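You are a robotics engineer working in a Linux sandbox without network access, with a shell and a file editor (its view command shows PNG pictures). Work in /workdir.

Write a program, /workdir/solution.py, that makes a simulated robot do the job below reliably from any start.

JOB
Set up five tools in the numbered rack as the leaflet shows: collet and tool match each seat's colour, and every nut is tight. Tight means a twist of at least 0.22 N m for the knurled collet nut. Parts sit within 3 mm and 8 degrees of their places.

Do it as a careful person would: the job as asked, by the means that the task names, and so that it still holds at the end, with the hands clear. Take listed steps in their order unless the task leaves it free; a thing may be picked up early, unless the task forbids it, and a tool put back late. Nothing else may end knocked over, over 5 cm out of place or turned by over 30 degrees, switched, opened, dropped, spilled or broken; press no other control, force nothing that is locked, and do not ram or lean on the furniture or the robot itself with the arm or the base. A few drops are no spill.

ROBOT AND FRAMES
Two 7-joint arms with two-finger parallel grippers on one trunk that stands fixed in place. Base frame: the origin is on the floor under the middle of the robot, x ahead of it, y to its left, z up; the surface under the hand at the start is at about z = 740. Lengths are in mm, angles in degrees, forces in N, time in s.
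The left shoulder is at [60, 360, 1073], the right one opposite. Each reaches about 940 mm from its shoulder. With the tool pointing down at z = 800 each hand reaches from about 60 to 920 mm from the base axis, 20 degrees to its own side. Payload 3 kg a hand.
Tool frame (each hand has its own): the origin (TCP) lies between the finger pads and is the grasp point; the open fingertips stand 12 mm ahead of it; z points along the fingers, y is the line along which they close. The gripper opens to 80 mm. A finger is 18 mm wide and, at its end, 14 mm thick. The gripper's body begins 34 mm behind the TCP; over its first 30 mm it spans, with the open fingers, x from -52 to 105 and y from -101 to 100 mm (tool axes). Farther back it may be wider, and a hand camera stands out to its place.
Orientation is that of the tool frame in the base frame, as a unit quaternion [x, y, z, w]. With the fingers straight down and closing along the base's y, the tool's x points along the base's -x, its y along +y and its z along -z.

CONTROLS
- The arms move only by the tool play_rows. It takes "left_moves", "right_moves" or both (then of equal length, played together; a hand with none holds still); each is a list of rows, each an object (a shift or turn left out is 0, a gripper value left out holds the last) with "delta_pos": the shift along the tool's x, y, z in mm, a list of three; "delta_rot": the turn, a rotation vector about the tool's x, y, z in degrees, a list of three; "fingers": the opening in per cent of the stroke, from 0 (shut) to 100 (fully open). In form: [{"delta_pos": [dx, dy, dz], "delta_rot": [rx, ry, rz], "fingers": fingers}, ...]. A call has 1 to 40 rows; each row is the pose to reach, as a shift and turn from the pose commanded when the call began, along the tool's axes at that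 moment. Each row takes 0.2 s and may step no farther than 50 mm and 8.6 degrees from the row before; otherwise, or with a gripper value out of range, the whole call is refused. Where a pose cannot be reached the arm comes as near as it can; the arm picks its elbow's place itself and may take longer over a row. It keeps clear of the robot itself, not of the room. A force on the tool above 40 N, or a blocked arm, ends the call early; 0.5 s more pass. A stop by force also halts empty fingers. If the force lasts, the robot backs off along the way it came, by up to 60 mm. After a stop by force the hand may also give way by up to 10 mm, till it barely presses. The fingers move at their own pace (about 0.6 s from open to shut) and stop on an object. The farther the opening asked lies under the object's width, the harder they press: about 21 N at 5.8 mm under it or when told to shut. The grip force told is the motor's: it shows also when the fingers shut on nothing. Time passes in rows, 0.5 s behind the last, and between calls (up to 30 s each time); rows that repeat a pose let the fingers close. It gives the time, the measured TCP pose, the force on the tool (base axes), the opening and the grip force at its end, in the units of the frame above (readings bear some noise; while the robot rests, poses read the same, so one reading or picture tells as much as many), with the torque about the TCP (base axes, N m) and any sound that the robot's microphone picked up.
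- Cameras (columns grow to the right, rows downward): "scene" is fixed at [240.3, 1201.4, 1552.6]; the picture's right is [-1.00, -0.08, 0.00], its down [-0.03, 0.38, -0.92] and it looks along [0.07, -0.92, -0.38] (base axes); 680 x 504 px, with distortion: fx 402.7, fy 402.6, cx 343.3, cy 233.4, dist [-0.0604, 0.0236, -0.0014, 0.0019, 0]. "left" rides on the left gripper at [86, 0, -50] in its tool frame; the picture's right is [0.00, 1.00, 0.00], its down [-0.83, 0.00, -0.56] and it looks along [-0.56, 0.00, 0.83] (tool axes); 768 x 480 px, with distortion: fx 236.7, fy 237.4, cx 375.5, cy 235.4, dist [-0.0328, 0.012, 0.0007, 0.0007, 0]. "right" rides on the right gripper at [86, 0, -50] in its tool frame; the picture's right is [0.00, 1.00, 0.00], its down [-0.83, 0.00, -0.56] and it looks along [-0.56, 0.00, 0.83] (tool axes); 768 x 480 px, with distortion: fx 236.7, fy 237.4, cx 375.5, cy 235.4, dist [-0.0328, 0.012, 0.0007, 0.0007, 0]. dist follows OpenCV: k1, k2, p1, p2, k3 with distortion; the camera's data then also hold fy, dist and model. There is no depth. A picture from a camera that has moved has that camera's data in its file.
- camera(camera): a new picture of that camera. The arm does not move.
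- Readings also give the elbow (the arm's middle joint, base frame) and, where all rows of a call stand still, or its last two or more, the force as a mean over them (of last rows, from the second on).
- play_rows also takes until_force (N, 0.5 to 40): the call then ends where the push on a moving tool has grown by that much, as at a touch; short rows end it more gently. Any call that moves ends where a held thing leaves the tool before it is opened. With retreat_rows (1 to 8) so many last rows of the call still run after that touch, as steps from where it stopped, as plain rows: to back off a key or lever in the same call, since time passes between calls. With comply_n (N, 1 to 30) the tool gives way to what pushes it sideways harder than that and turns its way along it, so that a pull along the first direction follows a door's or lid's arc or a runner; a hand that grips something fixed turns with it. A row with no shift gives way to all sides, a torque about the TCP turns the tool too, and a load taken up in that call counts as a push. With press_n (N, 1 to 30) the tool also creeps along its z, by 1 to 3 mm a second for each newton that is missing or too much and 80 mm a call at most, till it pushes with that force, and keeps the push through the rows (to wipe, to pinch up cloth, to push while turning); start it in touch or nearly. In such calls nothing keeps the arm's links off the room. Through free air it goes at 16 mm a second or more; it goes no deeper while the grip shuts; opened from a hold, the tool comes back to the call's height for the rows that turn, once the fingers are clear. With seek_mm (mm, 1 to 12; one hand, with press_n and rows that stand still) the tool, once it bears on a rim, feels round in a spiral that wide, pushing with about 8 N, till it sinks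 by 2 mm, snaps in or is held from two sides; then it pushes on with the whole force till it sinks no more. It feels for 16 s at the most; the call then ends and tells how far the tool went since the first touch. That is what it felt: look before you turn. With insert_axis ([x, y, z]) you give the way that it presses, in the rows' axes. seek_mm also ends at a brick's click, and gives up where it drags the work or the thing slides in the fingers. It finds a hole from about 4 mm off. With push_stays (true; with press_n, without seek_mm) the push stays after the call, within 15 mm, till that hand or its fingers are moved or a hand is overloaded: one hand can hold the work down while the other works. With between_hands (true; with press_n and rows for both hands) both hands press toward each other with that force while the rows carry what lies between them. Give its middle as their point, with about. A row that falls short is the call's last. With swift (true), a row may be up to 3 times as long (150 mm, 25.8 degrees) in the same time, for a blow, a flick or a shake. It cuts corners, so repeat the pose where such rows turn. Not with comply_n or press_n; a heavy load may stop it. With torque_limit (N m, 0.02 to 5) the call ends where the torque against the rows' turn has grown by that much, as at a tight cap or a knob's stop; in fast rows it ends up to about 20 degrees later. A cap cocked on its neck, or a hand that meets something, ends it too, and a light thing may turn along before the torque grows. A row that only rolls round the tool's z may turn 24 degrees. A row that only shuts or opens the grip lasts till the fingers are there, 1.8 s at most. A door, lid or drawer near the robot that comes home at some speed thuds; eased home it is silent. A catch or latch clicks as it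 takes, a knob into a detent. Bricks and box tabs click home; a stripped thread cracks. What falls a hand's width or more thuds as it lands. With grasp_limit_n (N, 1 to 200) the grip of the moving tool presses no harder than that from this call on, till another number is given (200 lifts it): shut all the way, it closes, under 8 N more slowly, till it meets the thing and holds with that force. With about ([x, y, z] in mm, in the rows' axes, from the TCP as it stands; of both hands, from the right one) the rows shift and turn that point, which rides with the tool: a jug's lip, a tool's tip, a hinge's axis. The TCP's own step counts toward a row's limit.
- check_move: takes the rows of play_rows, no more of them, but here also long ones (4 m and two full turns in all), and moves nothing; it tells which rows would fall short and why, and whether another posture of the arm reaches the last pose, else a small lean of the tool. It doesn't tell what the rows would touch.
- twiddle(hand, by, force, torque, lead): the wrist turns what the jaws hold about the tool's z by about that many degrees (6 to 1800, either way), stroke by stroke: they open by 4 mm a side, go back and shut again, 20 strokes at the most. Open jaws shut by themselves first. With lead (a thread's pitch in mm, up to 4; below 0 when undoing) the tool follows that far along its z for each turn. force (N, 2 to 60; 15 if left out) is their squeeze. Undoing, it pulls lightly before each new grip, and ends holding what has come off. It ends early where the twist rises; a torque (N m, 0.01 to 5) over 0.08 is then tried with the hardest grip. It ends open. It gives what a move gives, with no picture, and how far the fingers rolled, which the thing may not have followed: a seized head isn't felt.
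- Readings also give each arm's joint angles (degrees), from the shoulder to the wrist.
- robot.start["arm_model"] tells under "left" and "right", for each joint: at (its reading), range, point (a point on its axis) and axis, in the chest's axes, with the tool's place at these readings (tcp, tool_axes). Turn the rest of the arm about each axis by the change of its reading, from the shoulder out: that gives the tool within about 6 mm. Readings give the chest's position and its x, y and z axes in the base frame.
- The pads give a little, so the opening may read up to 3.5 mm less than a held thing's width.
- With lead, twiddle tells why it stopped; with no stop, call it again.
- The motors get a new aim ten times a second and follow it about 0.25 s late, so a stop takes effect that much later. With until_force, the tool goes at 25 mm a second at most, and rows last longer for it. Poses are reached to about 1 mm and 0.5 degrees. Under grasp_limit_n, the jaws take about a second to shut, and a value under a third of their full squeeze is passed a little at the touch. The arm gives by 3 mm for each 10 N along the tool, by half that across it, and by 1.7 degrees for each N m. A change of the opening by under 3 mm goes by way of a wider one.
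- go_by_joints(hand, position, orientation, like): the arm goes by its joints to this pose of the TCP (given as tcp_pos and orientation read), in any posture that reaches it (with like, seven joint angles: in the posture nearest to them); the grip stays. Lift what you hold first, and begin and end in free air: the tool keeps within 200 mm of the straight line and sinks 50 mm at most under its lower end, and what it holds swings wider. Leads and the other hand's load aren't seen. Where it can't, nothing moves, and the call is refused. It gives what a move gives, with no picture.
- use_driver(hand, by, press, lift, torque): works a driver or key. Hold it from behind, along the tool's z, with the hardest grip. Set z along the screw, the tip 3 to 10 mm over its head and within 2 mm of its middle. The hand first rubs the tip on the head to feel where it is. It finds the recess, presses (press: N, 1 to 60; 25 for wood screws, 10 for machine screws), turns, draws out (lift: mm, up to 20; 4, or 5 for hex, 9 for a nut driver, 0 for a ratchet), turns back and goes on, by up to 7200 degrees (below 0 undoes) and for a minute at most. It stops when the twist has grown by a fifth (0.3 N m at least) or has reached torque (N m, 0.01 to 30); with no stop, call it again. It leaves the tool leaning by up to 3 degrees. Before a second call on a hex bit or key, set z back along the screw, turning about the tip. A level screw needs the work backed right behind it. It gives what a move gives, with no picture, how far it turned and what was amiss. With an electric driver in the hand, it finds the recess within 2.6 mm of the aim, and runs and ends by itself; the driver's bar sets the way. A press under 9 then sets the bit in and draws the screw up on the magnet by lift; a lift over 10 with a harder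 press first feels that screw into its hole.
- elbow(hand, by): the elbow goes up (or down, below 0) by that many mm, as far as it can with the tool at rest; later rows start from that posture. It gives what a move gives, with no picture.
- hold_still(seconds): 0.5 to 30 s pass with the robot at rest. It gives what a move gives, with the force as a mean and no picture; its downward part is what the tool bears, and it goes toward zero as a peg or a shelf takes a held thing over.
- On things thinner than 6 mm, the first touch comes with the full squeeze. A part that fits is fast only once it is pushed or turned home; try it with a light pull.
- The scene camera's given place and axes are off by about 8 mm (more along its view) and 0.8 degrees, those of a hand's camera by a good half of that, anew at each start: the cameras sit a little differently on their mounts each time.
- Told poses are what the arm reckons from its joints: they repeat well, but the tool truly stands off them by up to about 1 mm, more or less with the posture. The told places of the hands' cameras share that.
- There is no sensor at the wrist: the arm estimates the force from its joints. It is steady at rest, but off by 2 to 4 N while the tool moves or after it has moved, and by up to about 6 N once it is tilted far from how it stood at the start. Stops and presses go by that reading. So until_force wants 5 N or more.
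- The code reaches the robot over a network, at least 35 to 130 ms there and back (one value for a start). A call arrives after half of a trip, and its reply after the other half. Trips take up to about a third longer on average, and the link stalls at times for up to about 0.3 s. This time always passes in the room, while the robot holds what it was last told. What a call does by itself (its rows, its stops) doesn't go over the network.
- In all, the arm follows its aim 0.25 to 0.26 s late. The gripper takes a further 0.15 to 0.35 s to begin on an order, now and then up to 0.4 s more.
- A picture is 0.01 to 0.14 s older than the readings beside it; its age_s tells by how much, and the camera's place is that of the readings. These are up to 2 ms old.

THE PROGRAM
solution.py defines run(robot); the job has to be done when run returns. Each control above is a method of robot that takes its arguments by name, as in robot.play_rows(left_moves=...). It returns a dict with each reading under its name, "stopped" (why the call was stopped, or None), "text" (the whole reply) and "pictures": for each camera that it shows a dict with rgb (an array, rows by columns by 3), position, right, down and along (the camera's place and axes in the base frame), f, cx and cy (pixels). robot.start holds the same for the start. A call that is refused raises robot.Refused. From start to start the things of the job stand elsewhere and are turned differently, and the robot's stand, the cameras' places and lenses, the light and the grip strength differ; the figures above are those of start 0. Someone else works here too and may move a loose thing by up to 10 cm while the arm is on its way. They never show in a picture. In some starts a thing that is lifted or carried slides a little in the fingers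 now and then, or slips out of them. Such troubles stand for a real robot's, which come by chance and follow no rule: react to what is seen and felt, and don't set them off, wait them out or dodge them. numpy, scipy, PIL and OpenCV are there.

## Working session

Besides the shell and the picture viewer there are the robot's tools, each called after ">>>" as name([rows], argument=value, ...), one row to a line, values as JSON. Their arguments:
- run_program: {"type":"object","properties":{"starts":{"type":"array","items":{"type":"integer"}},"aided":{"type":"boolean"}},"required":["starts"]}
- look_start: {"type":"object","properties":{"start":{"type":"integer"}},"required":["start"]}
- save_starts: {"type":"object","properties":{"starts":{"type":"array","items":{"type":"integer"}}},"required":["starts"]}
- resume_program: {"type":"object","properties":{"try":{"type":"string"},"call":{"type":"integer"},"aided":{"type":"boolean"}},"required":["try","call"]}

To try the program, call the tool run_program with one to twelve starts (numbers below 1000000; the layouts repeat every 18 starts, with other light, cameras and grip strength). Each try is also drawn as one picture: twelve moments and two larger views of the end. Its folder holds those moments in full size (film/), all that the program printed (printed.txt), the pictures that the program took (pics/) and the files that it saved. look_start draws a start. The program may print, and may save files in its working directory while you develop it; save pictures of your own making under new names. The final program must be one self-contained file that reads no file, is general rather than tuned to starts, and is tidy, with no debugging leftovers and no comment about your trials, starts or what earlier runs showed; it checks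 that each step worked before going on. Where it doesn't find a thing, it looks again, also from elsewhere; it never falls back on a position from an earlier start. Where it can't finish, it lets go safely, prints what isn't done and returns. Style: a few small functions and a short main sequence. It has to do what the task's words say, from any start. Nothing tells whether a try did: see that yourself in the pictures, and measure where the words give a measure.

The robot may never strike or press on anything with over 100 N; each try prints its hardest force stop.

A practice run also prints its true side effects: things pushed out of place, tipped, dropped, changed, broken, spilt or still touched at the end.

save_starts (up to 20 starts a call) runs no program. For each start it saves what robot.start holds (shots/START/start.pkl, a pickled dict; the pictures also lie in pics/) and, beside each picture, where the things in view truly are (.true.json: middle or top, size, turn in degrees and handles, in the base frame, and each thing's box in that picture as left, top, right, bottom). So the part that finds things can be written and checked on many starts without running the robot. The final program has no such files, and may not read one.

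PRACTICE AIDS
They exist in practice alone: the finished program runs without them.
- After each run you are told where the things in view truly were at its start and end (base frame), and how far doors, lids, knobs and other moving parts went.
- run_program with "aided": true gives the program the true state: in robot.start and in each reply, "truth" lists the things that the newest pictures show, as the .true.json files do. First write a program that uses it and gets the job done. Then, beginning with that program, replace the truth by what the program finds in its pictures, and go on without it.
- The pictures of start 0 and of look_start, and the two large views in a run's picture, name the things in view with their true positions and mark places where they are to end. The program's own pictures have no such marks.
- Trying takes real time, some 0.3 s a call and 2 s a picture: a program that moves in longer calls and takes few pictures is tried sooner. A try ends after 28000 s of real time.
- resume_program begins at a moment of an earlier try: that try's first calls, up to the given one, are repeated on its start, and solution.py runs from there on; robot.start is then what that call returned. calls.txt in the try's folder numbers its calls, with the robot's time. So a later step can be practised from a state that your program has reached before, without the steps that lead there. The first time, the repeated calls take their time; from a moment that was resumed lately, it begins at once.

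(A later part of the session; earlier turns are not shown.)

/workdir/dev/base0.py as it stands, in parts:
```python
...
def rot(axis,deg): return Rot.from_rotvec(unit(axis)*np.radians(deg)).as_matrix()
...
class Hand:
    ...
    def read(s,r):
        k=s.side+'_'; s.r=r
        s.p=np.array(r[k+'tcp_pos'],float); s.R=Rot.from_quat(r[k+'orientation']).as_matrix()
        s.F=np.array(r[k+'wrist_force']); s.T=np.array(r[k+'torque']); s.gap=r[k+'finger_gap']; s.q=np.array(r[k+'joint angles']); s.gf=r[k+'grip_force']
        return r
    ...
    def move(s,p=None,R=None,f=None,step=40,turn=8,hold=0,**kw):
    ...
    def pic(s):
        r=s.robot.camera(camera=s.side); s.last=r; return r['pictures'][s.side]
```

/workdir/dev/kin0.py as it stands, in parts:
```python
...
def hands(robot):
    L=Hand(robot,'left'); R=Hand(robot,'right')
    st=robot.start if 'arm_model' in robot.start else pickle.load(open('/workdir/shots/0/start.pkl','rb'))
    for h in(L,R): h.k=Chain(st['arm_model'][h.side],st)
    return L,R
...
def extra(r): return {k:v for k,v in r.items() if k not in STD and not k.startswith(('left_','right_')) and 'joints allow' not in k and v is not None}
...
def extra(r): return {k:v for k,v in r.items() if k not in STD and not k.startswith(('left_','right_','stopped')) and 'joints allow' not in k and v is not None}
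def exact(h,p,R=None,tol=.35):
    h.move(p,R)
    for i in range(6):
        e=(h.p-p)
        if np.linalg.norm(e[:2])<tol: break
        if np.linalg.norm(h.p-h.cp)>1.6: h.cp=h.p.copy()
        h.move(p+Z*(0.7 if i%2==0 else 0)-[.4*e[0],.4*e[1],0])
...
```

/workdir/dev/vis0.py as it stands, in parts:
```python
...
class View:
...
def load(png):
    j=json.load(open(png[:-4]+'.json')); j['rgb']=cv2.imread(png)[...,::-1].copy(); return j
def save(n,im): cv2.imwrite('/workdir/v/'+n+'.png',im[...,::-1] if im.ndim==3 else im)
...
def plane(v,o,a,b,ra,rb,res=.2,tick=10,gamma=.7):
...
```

```bash
cd /workdir; cat > dev/e9.py <<'E'
def run(robot):
    L,R=hands(robot)
    S=np.array([630.2,3.3,812.])
    def roll(deg,step,**kw):
        n=int(np.ceil(abs(deg)/step)); q=L.q[6]
        r=L.read(robot.play_rows(left_moves=[{'delta_rot':[0,0,deg*i/n]} for i in range(1,n+1)],**kw)); L.cR=L.R if r['stopped'] else L.cR@rot(Z,deg)
        print('roll',deg,'got',round(q-L.q[6],1),'t',r['t'],'T',L.T,'F',L.F,'p',L.p,'gap',L.gap,r['stopped'],extra(r)); return r
    L.move(f=48); L.move(S+Z*81); L.pic(); roll(-70,24); exact(L,S+Z*78); L.pic()
    t=time.time()
    for k in range(7):
        L.move(f=0)
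        r=roll(280,12,torque_limit=0.3)
        if r['stopped']: break
        L.move(f=46); roll(-280,24); exact(L,S+Z*77); L.pic()
    print(time.time()-t)
    for k in range(3): L.read(robot.hold_still(seconds=0.5)); print(L.T,L.r['left_mean force'])
    L.move(f=46); print('open',L.T); roll(-40,24); exact(L,S+Z*77); L.pic(); L.move(f=0); print('shut',L.T)
    for k in range(3): L.read(robot.hold_still(seconds=0.5)); print(L.T)
    for k in range(14): roll(2,1)
    for k in range(3): L.read(robot.hold_still(seconds=0.5)); print(L.T)
    L.move(f=46); print('open',L.T); L.pic()
E
cat dev/base0.py dev/kin0.py dev/e9.py > solution.py
```

```text
(no output)
```

>>> resume_program(try="011_start0", call=251)

```text
start 0: the program ran to its end; ended at 363 s after 81 calls; force stops 0; side effects: none; picture: runs/013_start0/film.png
truly, at the start (base frame, mm): tool holder middle [452.0, 386.0, 760.0], turned 91.0 degrees; red collet middle [886.0, -175.0, 756.0], turned -80.0 degrees; red banded ball mill middle [705.0, -151.0, 781.0], turned -90.0 degrees; tool holder middle [474.0, 225.0, 762.0], turned 168.0 degrees; yellow collet middle [833.0, 123.0, 756.0], turned 91.0 degrees; yellow banded spot drill middle [657.0, -151.0, 781.0], turned -90.0 degrees; tool holder middle [773.0, 361.0, 761.0], turned 79.0 degrees; green collet middle [709.0, 10.0, 756.0], turned -137.0 degrees; green banded chamfer mill middle [753.0, -151.0, 781.0], turned -90.0 degrees; tool holder middle [817.0, 317.0, 760.0], turned 13.0 degrees; blue collet middle [533.0, 77.0, 756.0], turned -172.0 degrees; blue banded twist drill middle [801.0, -151.0, 781.0], turned -90.0 degrees; tool holder middle [809.0, 250.0, 762.0], turned -53.0 degrees; white collet middle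 [714.0, 202.0, 756.0], turned -123.0 degrees; white banded end mill middle [609.0, -151.0, 781.0], turned -90.0 degrees; knurled collet nut middle [622.0, -337.0, 752.0], turned 80.0 degrees
truly, at the end (base frame, mm): tool holder middle [630.0, 3.0, 807.0], turned -92.0 degrees; red collet middle [886.0, -175.0, 756.0], turned -80.0 degrees; red banded ball mill middle [705.0, -151.0, 781.0], turned -90.0 degrees; tool holder middle [474.0, 225.0, 762.0], turned 168.0 degrees; yellow collet middle [833.0, 123.0, 756.0], turned 91.0 degrees; yellow banded spot drill middle [657.0, -151.0, 781.0], turned -90.0 degrees; tool holder middle [773.0, 361.0, 761.0], turned 79.0 degrees; green collet middle [709.0, 10.0, 756.0], turned -137.0 degrees; green banded chamfer mill middle [753.0, -151.0, 781.0], turned -90.0 degrees; tool holder middle [817.0, 317.0, 760.0], turned 13.0 degrees; blue collet middle [533.0, 77.0, 756.0], turned -172.0 degrees; blue banded twist drill middle [801.0, -151.0, 781.0], turned -90.0 degrees; tool holder middle [809.0, 250.0, 762.0], turned -53.0 degrees; white collet middle [630.0, 3.0, 862.0], turned -122.0 degrees; white banded end mill middle [629.0, 3.0, 883.0], turned -93.0 degrees; knurled collet nut middle [622.0, -337.0, 752.0], turned 80.0 degrees
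roll 280 got 256.6 t 305.6 T [0.02 0.13 0.05] F [ 0.7 -0.8 -0.8] p [629.6   3.5 888.2] gap 32.3 None {}
roll -280 got -257.5 t 310.5 T [ 0.13 -0.07 -0.18] F [-1.6 -0.7  0.4] p [630.1   3.3 888.9] gap 46.2 None {}
roll 280 got 257.7 t 318.4 T [ 0.07 -0.12 -0.06] F [-1.6  0.1  0.4] p [629.9   3.3 888.4] gap 33.0 None {}
roll -280 got -257.7 t 322.6 T [ 0.32 -0.01 -0.01] F [-0.5 -2.9 -1. ] p [629.1   3.  888.6] gap 46.2 None {}
roll 280 got 137.0 t 334.4 T [ 0.05  0.16 -0.04] F [ 0.6 -0.2  0.2] p [629.8   3.1 888. ] gap 32.6 stopped in row 14 (left hand): the torque grew by the amount asked; the commanded pose is now the measured one {}
85.38648462295532
[ 0.06  0.1  -0.09] [-0.06, -0.74, 0.13]
[ 0.06  0.13 -0.08] [0.12, -1.02, 0.16]
[ 0.05  0.11 -0.08] [0.12, -1.1, 0.34]
open [ 0.1  -0.03 -0.1 ]
roll -40 got -37.3 t 339.6 T [ 0.16  0.12 -0.11] F [ 0.9 -1.9  1.4] p [630.    3.5 888. ] gap 45.6 None {}
shut [ 0.06 -0.04 -0.12]
[ 0.1  -0.11 -0.13]
[ 0.11 -0.06 -0.04]
[ 0.08 -0.02 -0.05]
roll 2 got 2.0 t 346.5 T [0.15 0.07 0.  ] F [ 0.1 -2.7 -0.7] p [630.1   3.2 889.4] gap 32.3 None {}
roll 2 got 1.6 t 347.4 T [ 0.06  0.1  -0.07] F [-0.1 -1.4 -0.7] p [630.    3.2 889.3] gap 32.3 None {}
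roll 2 got 1.8 t 348.4 T [ 0.03  0.14 -0.02] F [ 0.4 -0.5  0.4] p [630.1   3.2 889.3] gap 32.3 None {}
roll 2 got 1.7 t 349.3 T [0.13 0.1  0.06] F [ 0.  -1.   0.2] p [630.1   3.2 889.3] gap 32.3 None {}
roll 2 got 1.8 t 350.3 T [-0.04  0.08  0.2 ] F [-0.8  0.   1.5] p [630.1   3.2 889.3] gap 32.3 None {}
roll 2 got 1.7 t 351.2 T [0.13 0.04 0.21] F [-0.8 -1.9  0.7] p [630.1   3.2 889.3] gap 32.6 None {}
roll 2 got 1.9 t 352.1 T [0.   0.09 0.21] F [-0.8 -1.4 -0.4] p [630.    3.2 889.4] gap 32.6 None {}
roll 2 got 1.9 t 353.1 T [-0.02  0.2   0.16] F [ 0.3 -0.9  1.5] p [630.    3.2 889.4] gap 32.6 None {}
roll 2 got 1.8 t 354.0 T [-0.03  0.28  0.1 ] F [1.7 0.5 0.2] p [630.    3.2 889.4] gap 33.0 None {}
roll 2 got 1.8 t 355.0 T [-0.01  0.08  0.14] F [-0.2 -0.5 -0.2] p [630.    3.1 889.4] gap 33.0 None {}
roll 2 got 1.8 t 355.9 T [-0.01  0.18  0.1 ] F [ 0.7 -0.7  0.3] p [630.    3.1 889.4] gap 33.0 None {}
roll 2 got 2.2 t 356.9 T [0.09 0.07 0.06] F [ 0.4 -1.8  1.2] p [630.    3.1 889.4] gap 33.0 None {}
roll 2 got 1.6 t 357.8 T [-0.03  0.07  0.01] F [ 0.5 -0.7 -0.4] p [630.    3.1 889.4] gap 33.0 None {}
roll 2 got 2.1 t 358.8 T [-0.03 -0.04  0.14] F [ 0.1  0.1 -0.9] p [630.1   3.2 889.4] gap 33.0 None {}
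[-0.02 -0.03  0.11]
[0.01 0.02 0.09]
[0.   0.02 0.09]
open [ 0.06  0.03 -0.02]
```

```bash
cd /workdir/runs/013_start0/; head -8 printed.txt | cut -c1-200; cd pics; python3 - <<'E'
import sys,glob; sys.path.insert(0,'/workdir/dev')
from vis0 import *
fl=np.load('/workdir/dev/fix0_left.npy'); o=[]
for f in sorted(glob.glob('*left.png'))[-9:]:
    v=View(load(f),fl); d=v.p-[630,3.3,890]; d[2]=0; d/=np.linalg.norm(d)
    o.append(plane(v,[630,3.3,880],np.cross([0,0,1],d),[0,0,-1],(-22,22),(-45,70),.2,gamma=1))
save('a',np.hstack(o))
E
```

```text
roll -70 got -65.0 t 264.1 T [ 0.25  0.09 -0.06] F [-0.4 -1.8  1.8] p [629.8   3.9 892.9] gap 47.6 None {}
roll 280 got 256.8 t 276.4 T [-0.01  0.09  0.01] F [ 0.1 -0.1 -1. ] p [629.8   3.1 888.8] gap 33.0 None {}
roll -280 got -257.8 t 280.9 T [-0.01  0.11  0.06] F [ 0.  -1.   0.9] p [629.7   2.7 890.5] gap 46.2 None {}
roll 280 got 257.6 t 288.4 T [0.02 0.09 0.1 ] F [-0.2 -0.4  0.5] p [629.7   3.2 887.9] gap 33.3 None {}
roll -280 got -257.5 t 292.4 T [0.12 0.27 0.01] F [ 1.4 -1.1  1.6] p [629.3   3.2 888.4] gap 46.2 None {}
roll 280 got 256.6 t 305.6 T [0.02 0.13 0.05] F [ 0.7 -0.8 -0.8] p [629.6   3.5 888.2] gap 32.3 None {}
roll -280 got -257.5 t 310.5 T [ 0.13 -0.07 -0.18] F [-1.6 -0.7  0.4] p [630.1   3.3 888.9] gap 46.2 None {}
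roll 280 got 257.7 t 318.4 T [ 0.07 -0.12 -0.06] F [-1.6  0.1  0.4] p [629.9   3.3 888.4] gap 33.0 None {}
```

View /workdir/v/a.png

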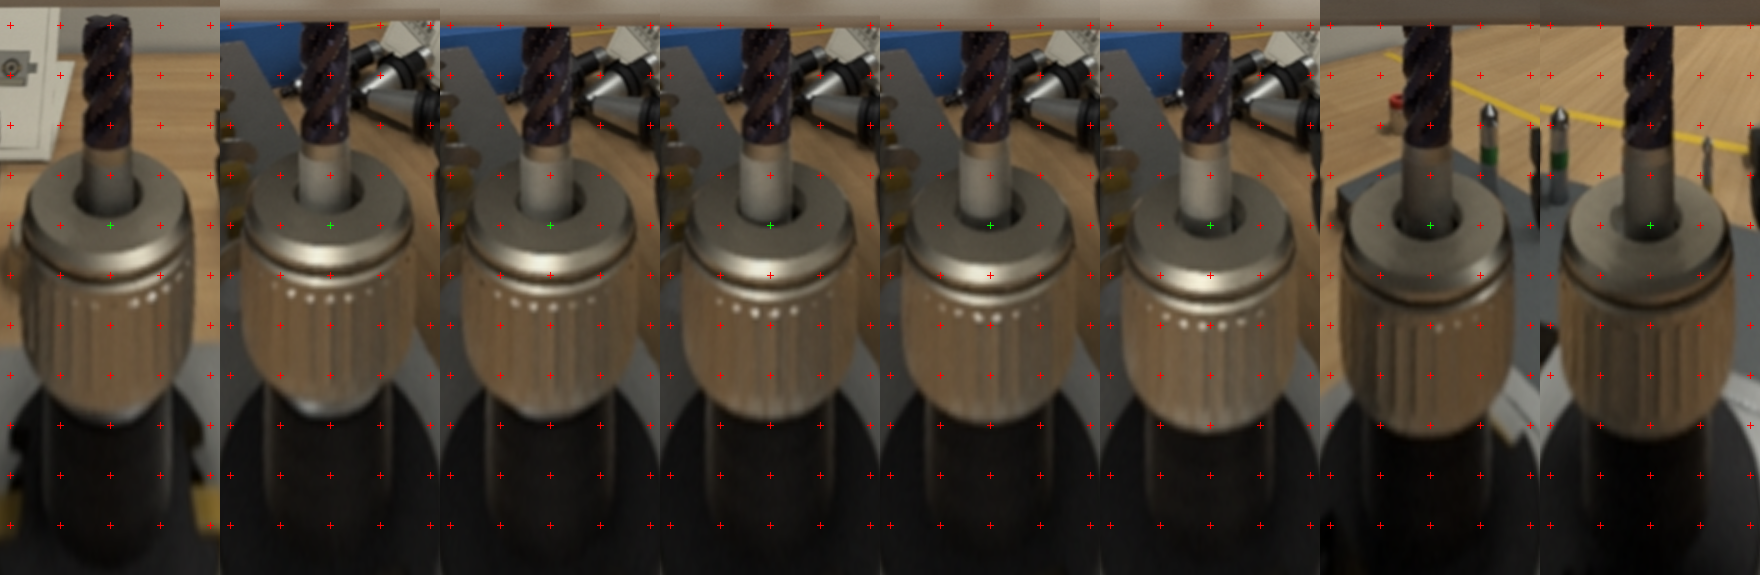

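```bash
cd /workdir; ls; ls dev runs; cat dev/base0.py dev/kin0.py
```

```text
dev
mont.py
pics
runs
shots
solution.py
start0
tab.py
v
dev:
ba.py
base0.py
cal_test.py
e1.py
e2.py
e3.py
e4.py
e5.py
e6.py
e7.py
e8.py
e9.py
fix0_left.npy
fix0_right.npy
kin0.py
vis0.py

runs:
002_start0
003_start0
004_start0
005_start0
006_start0
007_start0
008_start0
009_start0
010_start0
011_start0
012_start0
013_start0
import numpy as np, time, pickle
from scipy.spatial.transform import Rotation as Rot
def unit(v):
    v=np.asarray(v,float); return v/np.linalg.norm(v)
def rot(axis,deg): return Rot.from_rotvec(unit(axis)*np.radians(deg)).as_matrix()
DOWN=np.diag([-1.,1,-1]); Z=np.array([0,0,1.])
def down(yaw=0,pitch=0): return rot(Z,yaw)@DOWN@rot([0,1,0],pitch)
class Hand:
    def __init__(s,robot,side):
        s.robot=robot; s.side=side; s.read(robot.start if "t" in robot.start else robot.hold_still(seconds=0.5)); s.sync()
    def read(s,r):
        k=s.side+'_'; s.r=r
        s.p=np.array(r[k+'tcp_pos'],float); s.R=Rot.from_quat(r[k+'orientation']).as_matrix()
        s.F=np.array(r[k+'wrist_force']); s.T=np.array(r[k+'torque']); s.gap=r[k+'finger_gap']; s.q=np.array(r[k+'joint angles']); s.gf=r[k+'grip_force']
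        return r
    def sync(s): s.cp=s.p.copy(); s.cR=s.R.copy()
    def row(s,p,R,f=None):
        d={'delta_pos':(s.cR.T@(p-s.cp)).tolist(),'delta_rot':np.degrees(Rot.from_matrix(s.cR.T@R).as_rotvec()).tolist()}
        if f is not None: d['fingers']=float(np.clip(f/0.8,0,100))
        return d
    def move(s,p=None,R=None,f=None,step=40,turn=8,hold=0,**kw):
        p=s.cp.copy() if p is None else np.array(p,float); R=s.cR.copy() if R is None else R
        w=Rot.from_matrix(s.cR.T@R).as_rotvec()
        n=int(max(1,np.ceil(np.linalg.norm(p-s.cp)/step),np.ceil(np.degrees(np.linalg.norm(w))/turn)))
        poses=[(s.cp+(p-s.cp)*i/n,s.cR@Rot.from_rotvec(w*i/n).as_matrix()) for i in range(1,n+1)]+[(p,R)]*hold
        for i in range(0,len(poses),40):
            ch=poses[i:i+40]
            r=s.read(s.robot.play_rows(**{s.side+'_moves':[s.row(a,b,f) for a,b in ch]},**kw))
            s.cp,s.cR=ch[-1]
            if r['stopped']:
                print('STOPPED',s.side,r['stopped']); s.sync(); break
        if 'press_n' in kw or 'comply_n' in kw: s.sync()
        return r
    def show(s,tag=''):
        print(f"{tag} t={s.r['t']} p={s.p} err={np.round(s.p-s.cp,2)} rerr={np.round(np.degrees(Rot.from_matrix(s.R@s.cR.T).as_rotvec()),2)} F={s.F} T={s.T} gap={s.gap} gf={s.gf} q={s.q}")
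    def pic(s):
        r=s.robot.camera(camera=s.side); s.last=r; return r['pictures'][s.side]
class Chain:
    def __init__(s,model,start):
        C=np.array(start['chest axes']).T; o=np.array(start['chest position'])
        s.at=np.array(model['at']); s.lo,s.hi=np.array(model['range']).T
        s.points=np.array(model['point'])@C.T+o; a=np.array(model['axis'])@C.T; s.axes=a/np.linalg.norm(a,axis=1)[:,None]
        s.tcp=C@np.array(model['tcp'])+o; s.tool=Rot.from_matrix(C@np.array(model['tool_axes']).T).as_matrix()
    def fk(s,q):
        q=np.atleast_2d(q); n=len(q); R=np.tile(np.eye(3),(n,1,1)); t=np.zeros((n,3)); P=[];A=[]
        for j in range(7):
            pj=R@s.points[j]+t; P.append(pj); A.append(R@s.axes[j])
            R=R@Rot.from_rotvec(np.radians(q[:,j]-s.at[j])[:,None]*s.axes[j]).as_matrix()
            t=pj-R@s.points[j]
        return R@s.tcp+t,R@s.tool,np.stack(P,1),np.stack(A,1)
    def ik(s,p,R,q0,it=60):
        p=np.atleast_2d(p); R=R.reshape(-1,3,3); q=np.broadcast_to(q0,(len(p),7)).copy()
        for k in range(it):
            tp,tR,P,A=s.fk(q)
            e=np.hstack([(p-tp)/300,Rot.from_matrix(R@tR.transpose(0,2,1)).as_rotvec()])
            J=np.concatenate([np.cross(A,tp[:,None]-P)/300,A],2).transpose(0,2,1)
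            Ji=J.transpose(0,2,1)@np.linalg.inv(J@J.transpose(0,2,1)+1e-3*np.eye(6))
            g=np.zeros_like(q); g[:,2]=-np.radians(q[:,2])*0.3*(k<it-8)
            dq=(Ji@(e-(J@g[...,None])[...,0])[...,None])[...,0]+g
            dq/=np.maximum(1,np.abs(dq).max(1)/0.3)[:,None]
            q=np.clip(q+np.degrees(dq),s.lo+3,s.hi-3)
        return q,np.linalg.norm(e,axis=1)
np.set_printoptions(suppress=True,linewidth=200)
def go(h,p,o,q0=None):
    q,e=h.k.ik(np.array(p,float),o,h.q if q0 is None else np.array(q0,float))
    if e[0]>.01: print('IK FAIL',q,e)
    h.read(h.robot.go_by_joints(hand=h.side,position=list(map(float,p)),orientation=Rot.from_matrix(o).as_quat().tolist(),like=q[0].tolist()))
    h.cp=np.array(p,float); h.cR=o
def hands(robot):
    L=Hand(robot,'left'); R=Hand(robot,'right')
    st=robot.start if 'arm_model' in robot.start else pickle.load(open('/workdir/shots/0/start.pkl','rb'))
    for h in(L,R): h.k=Chain(st['arm_model'][h.side],st)
    return L,R
STD=('t','text','pictures','truth','chest position','chest axes')
def extra(r): return {k:v for k,v in r.items() if k not in STD and not k.startswith(('left_','right_')) and 'joints allow' not in k and v is not None}
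def sh(h,tag): print(f"{tag} t={h.r['t']} p={h.p} e={np.round(h.p-h.cp,1)} F={h.F} T={h.T} gap={h.gap} gf={h.gf} q7={h.q[6]}",extra(h.r))
def tr(h,name,near=None,tag=''):
    h.pic(); near=h.p if near is None else near
    c=[t for t in h.last['truth'] if name in t['name']]
    if not c: print('   no truth',name); return None
    t=min(c,key=lambda t:np.linalg.norm(np.array(t['centre'])-near)); print('   TRUE',tag,t['name'],t['centre'],'yaw',t['yaw'],'tilt',t['tilt'],t['foot_top_z']); return t
def extra(r): return {k:v for k,v in r.items() if k not in STD and not k.startswith(('left_','right_','stopped')) and 'joints allow' not in k and v is not None}
def exact(h,p,R=None,tol=.35):
    h.move(p,R)
    for i in range(6):
        e=(h.p-p)
        if np.linalg.norm(e[:2])<tol: break
        if np.linalg.norm(h.p-h.cp)>1.6: h.cp=h.p.copy()
        h.move(p+Z*(0.7 if i%2==0 else 0)-[.4*e[0],.4*e[1],0])
def probe(h,p,depth,R=None,f=6):
    exact(h,p,R); p0=h.p.copy(); c=h.cp.copy(); cR=h.cR
    n=int(depth/2)
    r=h.read(h.robot.play_rows(**{h.side+'_moves':[h.row(c-Z*depth*i/n,cR) for i in range(1,n+1)]},until_force=f))
    h.cp=np.array([c[0],c[1],h.p[2]]) if r['stopped'] else c-Z*depth
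    return p0
```

```bash
cd /workdir; cat dev/vis0.py dev/ba.py; cat dev/e9.py; cat tab.py
```

```text
import numpy as np, cv2, pickle, json
from scipy.spatial.transform import Rotation as Rot
np.set_printoptions(suppress=True,precision=2,linewidth=200)
class View:
    def __init__(s,pic,fix=np.zeros(6)):
        s.pic=pic; s.rgb=np.ascontiguousarray(pic['rgb']); s.K=np.array([[pic['f'],0,pic['cx']],[0,pic.get('fy',pic['f']),pic['cy']],[0,0,1.]]); s.d=np.array(pic['dist'],float)
        s.R0=Rot.from_matrix(np.array([pic['right'],pic['down'],pic['along']]).T).as_matrix(); s.p0=np.array(pic['position'],float); s.fix(fix)
    def fix(s,f):
        s.R=s.R0@Rot.from_rotvec(np.radians(f[3:6])).as_matrix(); s.p=s.p0+s.R0@f[:3]; return s
    def proj(s,P):
        c=(np.asarray(P,float)-s.p)@s.R; z=np.maximum(c[...,2],1); x=c[...,0]/z; y=c[...,1]/z; r=np.minimum(x*x+y*y,6); k1,k2,p1,p2,k3=s.d
        g=1+r*(k1+r*(k2+r*k3))
        return np.stack([s.K[0,0]*(x*g+2*p1*x*y+p2*(r+2*x*x))+s.K[0,2],s.K[1,1]*(y*g+p1*(r+2*y*y)+2*p2*x*y)+s.K[1,2]],-1)
    def ray(s,uv):
        n=cv2.undistortPointsIter(np.asarray(uv,float).reshape(-1,1,2),s.K,s.d,None,None,(3,30,1e-6)).reshape(-1,2)
        d=np.c_[n,np.ones(len(n))]@s.R.T; return d/np.linalg.norm(d,axis=1)[:,None]
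    def hit(s,uv,z):
        d=s.ray(uv); return s.p+d*((z-s.p[2])/d[:,2])[:,None]
    def ortho(s,x0,x1,y0,y1,z,res=1.,img=None):
        X,Y=np.meshgrid(np.arange(x0,x1,res),np.arange(y0,y1,res),indexing='ij')
        uv=s.proj(np.stack([X,Y,np.full_like(X,z)],-1)).astype(np.float32)
        return cv2.remap(s.rgb if img is None else img,uv,None,cv2.INTER_CUBIC)
def load(png):
    j=json.load(open(png[:-4]+'.json')); j['rgb']=cv2.imread(png)[...,::-1].copy(); return j
def save(n,im): cv2.imwrite('/workdir/v/'+n+'.png',im[...,::-1] if im.ndim==3 else im)
def tri(vs,uvs):
    A=np.zeros((3,3));b=np.zeros(3)
    for v,u in zip(vs,uvs):
        d=v.ray(u)[0]; M=np.eye(3)-np.outer(d,d); A+=M; b+=M@v.p
    return np.linalg.solve(A,b)
def plane(v,o,a,b,ra,rb,res=.2,tick=10,gamma=.7):
    "picture of the plane o+u*a+w*b; u to the right, w down"
    W,U=np.meshgrid(np.arange(*rb,res),np.arange(*ra,res),indexing='ij')
    P=np.array(o,float)+U[...,None]*np.array(a,float)+W[...,None]*np.array(b,float)
    im=cv2.remap(v.rgb,v.proj(P).astype(np.float32),None,cv2.INTER_CUBIC); im=(255*(im/255)**gamma).astype(np.uint8)
    if tick:
      for u in np.arange(np.ceil(ra[0]/tick)*tick,ra[1],tick):
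        for w in np.arange(np.ceil(rb[0]/tick)*tick,rb[1],tick):
            cv2.drawMarker(im,(int(round((u-ra[0])/res)),int(round((w-rb[0])/res))),(0,255,0) if u==0 and w==0 else (255,0,0),0,7)
    return im
import sys,time; sys.path.insert(0,'/workdir/dev')
from vis0 import *
import itertools, scipy.sparse as sp
from scipy.sparse.linalg import spsolve
from scipy.sparse.csgraph import connected_components
def feats(v):
    c=v.p; res=(c[2]-780)/237*0.8; x0=c[0]-330*res;y0=c[1]-330*res
    m=np.zeros((480,768),np.uint8); m[6:290,6:-6]=255; m[:405,305:450]=255
    g=cv2.cvtColor(v.ortho(x0,x0+659.5*res,y0,y0+659.5*res,780,res),cv2.COLOR_RGB2GRAY); mm=v.ortho(x0,x0+659.5*res,y0,y0+659.5*res,780,res,m)
    k,d=cv2.SIFT_create(2500,3,0.008,10,1.6,enable_precise_upscale=True).detectAndCompute(g,cv2.erode((mm>250).astype(np.uint8),np.ones((9,9))))
    pt=np.array([a.pt for a in k]); P=np.c_[x0+pt[:,1]*res,y0+pt[:,0]*res,np.full(len(pt),780)]
    r=(P-v.p)@v.R; return r/np.linalg.norm(r,axis=1)[:,None],d,np.array([a.size for a in k])
def tracks(V):
    F=[feats(v) for v in V]; off=np.cumsum([0]+[len(f[0]) for f in F]); E=[]
    for i,j in itertools.combinations(range(len(V)),2):
        m=np.array([(a.queryIdx,a.trainIdx) for a,b in cv2.BFMatcher().knnMatch(F[i][1],F[j][1],2) if a.distance<.75*b.distance]).reshape(-1,2).astype(int)
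        a=F[i][0][m[:,0]]@V[i].R.T; b=F[j][0][m[:,1]]@V[j].R.T; B=V[j].p-V[i].p
        e=237*(np.cross(a,b)@B)/np.sqrt((np.cross(a,B)**2).sum(1)+(np.cross(b,B)**2).sum(1))
        E.append(m[np.abs(e)<8]+[off[i],off[j]])
    E=np.vstack(E); n,lab=connected_components(sp.coo_matrix((np.ones(len(E)),E.T),shape=(off[-1],)*2),directed=False)
    vi=np.repeat(np.arange(len(V)),np.diff(off)); ray=np.vstack([f[0] for f in F]); sz=np.hstack([f[2] for f in F])
    k=np.bincount(lab)[lab]>=3
    return vi[k],np.unique(lab[k],return_inverse=True)[1],ray[k],sz[k]
def ba(V,vi,pi,ray,sz,sp_=(0.4,0.04),intr=False):
    nv=len(V); npt=pi.max()+1; R0=np.array([v.R0 for v in V]); p0=np.array([v.p0 for v in V])
    d=np.einsum('nij,nj->ni',R0[vi],ray); M=np.eye(3)-d[:,:,None]*d[:,None]; A=np.zeros((npt,3,3))+1e-6*np.eye(3); b=np.zeros((npt,3)); np.add.at(A,pi,M); np.add.at(b,pi,np.einsum('nij,nj->ni',M,p0[vi]))
    X=np.linalg.solve(A,b[...,None])[...,0]; f=np.zeros(7); c=np.zeros((nv,6))
    def res(f,c,X):
        R=Rot.from_rotvec(np.radians(c[:,3:])).as_matrix()@R0@Rot.from_rotvec(np.radians(f[3:6])).as_matrix(); p=p0+R0@f[:3]+c[:,:3]
        q=np.einsum('nji,nj->ni',R[vi],X[pi]-p[vi]); q[:,:2]*=1+f[6]/100; q/=np.linalg.norm(q,axis=1)[:,None]; return 237*(q-ray)
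    n=len(vi); rows=np.arange(3*n)
    for it in range(25):
        r=res(f,c,X); e=np.linalg.norm(r,axis=1); s0=0.15+0.02*sz; w=1/s0/np.sqrt(1+(e/np.maximum(2*s0,8*.6**it))**2)*((X[pi,2]>700)&(X[pi,2]<1000))*(e<max(2,50*.7**it))
        I=[];J=[];W=[]
        for k in range(7): I+=[rows];J+=[np.full(3*n,k)];W+=[((res(f+1e-3*np.eye(7)[k],c,X)-r)*1e3*w[:,None]).ravel()]
        for k in range(6): I+=[rows];J+=[np.repeat(7+6*vi+k,3)];W+=[((res(f,c+1e-3*np.eye(6)[k],X)-r)*1e3*w[:,None]).ravel()]
        for k in range(3): I+=[rows];J+=[np.repeat(7+6*nv+3*pi+k,3)];W+=[((res(f,c,X+1e-3*np.eye(3)[k])-r)*1e3*w[:,None]).ravel()]
        A=sp.csr_matrix((np.hstack(W),(np.hstack(I),np.hstack(J))),shape=(3*n,7+6*nv+3*npt))
        pr=np.r_[[1/36]*3,[4]*3,1 if intr else 1e8,np.tile([sp_[0]**-2]*3+[sp_[1]**-2]*3,nv),np.full(3*npt,1e-4)]; x=np.r_[f,c.ravel(),np.zeros(3*npt)]
        H=(A.T@A+sp.diags(pr)).tocsc(); dx=spsolve(H,-A.T@(r*w[:,None]).ravel()-pr*x)
        f=f+dx[:7]; c=c+dx[7:7+6*nv].reshape(-1,6); X=X+dx[7+6*nv:].reshape(-1,3)
    sd=np.sqrt([spsolve(H,np.eye(1,H.shape[0],k)[0])[k] for k in range(7)])
    return f,c,X,e,sd
if __name__=='__main__':
    D=pickle.load(open('/workdir/runs/003_start0/D.pkl','rb'))
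    for side in('left','right'):
        V=[View(d['pic']) for d in D if d['tag']=='cal' and d['side']==side]
        T=tracks(V)
        for intr in (True,False):
            f,c,X,e,sd=ba(V,*T,intr=intr)
            z=X[:,2]; print(side,len(X),f,sd,np.median(e),'table z',np.median(z[(z>733)&(z<747)]))
        print(c); np.save(f'/workdir/dev/fix0_{side}.npy',f[:6])
def run(robot):
    L,R=hands(robot)
    S=np.array([630.2,3.3,812.])
    def roll(deg,step,**kw):
        n=int(np.ceil(abs(deg)/step)); q=L.q[6]
        r=L.read(robot.play_rows(left_moves=[{'delta_rot':[0,0,deg*i/n]} for i in range(1,n+1)],**kw)); L.cR=L.R if r['stopped'] else L.cR@rot(Z,deg)
        print('roll',deg,'got',round(q-L.q[6],1),'t',r['t'],'T',L.T,'F',L.F,'p',L.p,'gap',L.gap,r['stopped'],extra(r)); return r
    L.move(f=48); L.move(S+Z*81); L.pic(); roll(-70,24); exact(L,S+Z*78); L.pic()
    t=time.time()
    for k in range(7):
        L.move(f=0)
        r=roll(280,12,torque_limit=0.3)
        if r['stopped']: break
        L.move(f=46); roll(-280,24); exact(L,S+Z*77); L.pic()
    print(time.time()-t)
    for k in range(3): L.read(robot.hold_still(seconds=0.5)); print(L.T,L.r['left_mean force'])
    L.move(f=46); print('open',L.T); roll(-40,24); exact(L,S+Z*77); L.pic(); L.move(f=0); print('shut',L.T)
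    for k in range(3): L.read(robot.hold_still(seconds=0.5)); print(L.T)
    for k in range(14): roll(2,1)
    for k in range(3): L.read(robot.hold_still(seconds=0.5)); print(L.T)
    L.move(f=46); print('open',L.T); L.pic()
import json,pickle,sys
for s in range(18):
    d=pickle.load(open(f'shots/{s}/start.pkl','rb'))
    th={}
    for c in ['scene','right','left']:
        j=json.load(open(f'shots/{s}/pics/000_{c}.true.json'))
        for t in j['things']: th[(t['name'],tuple(t['centre']))]=t
    print('START',s,d['left_tcp_pos'],d['right_tcp_pos'],d['chest position'],d['pictures']['scene']['position'],d['pictures']['left']['f'],d['pictures']['right']['f'],[k for k in j if k not in('things','time_s')])
    out={}
    for k in sorted(th):
        t=th[k]; n=t['name']
        g='H' if 'holder' in n else 'N' if 'nut' in n else 'C' if 'collet' in n else 'T' if 'banded' in n else n
        c=t['centre']
        out.setdefault(g,[]).append(f"{n[0] if g in 'CT' else ''}({c[0]:.0f},{c[1]:.0f},{c[2]:.0f})"+(f"y{t['yaw']:.0f}t{t['tilt']}" if g=='H' or t['tilt'] else ''))
    for g in out: print('  ',g,' '.join(out[g]))
```

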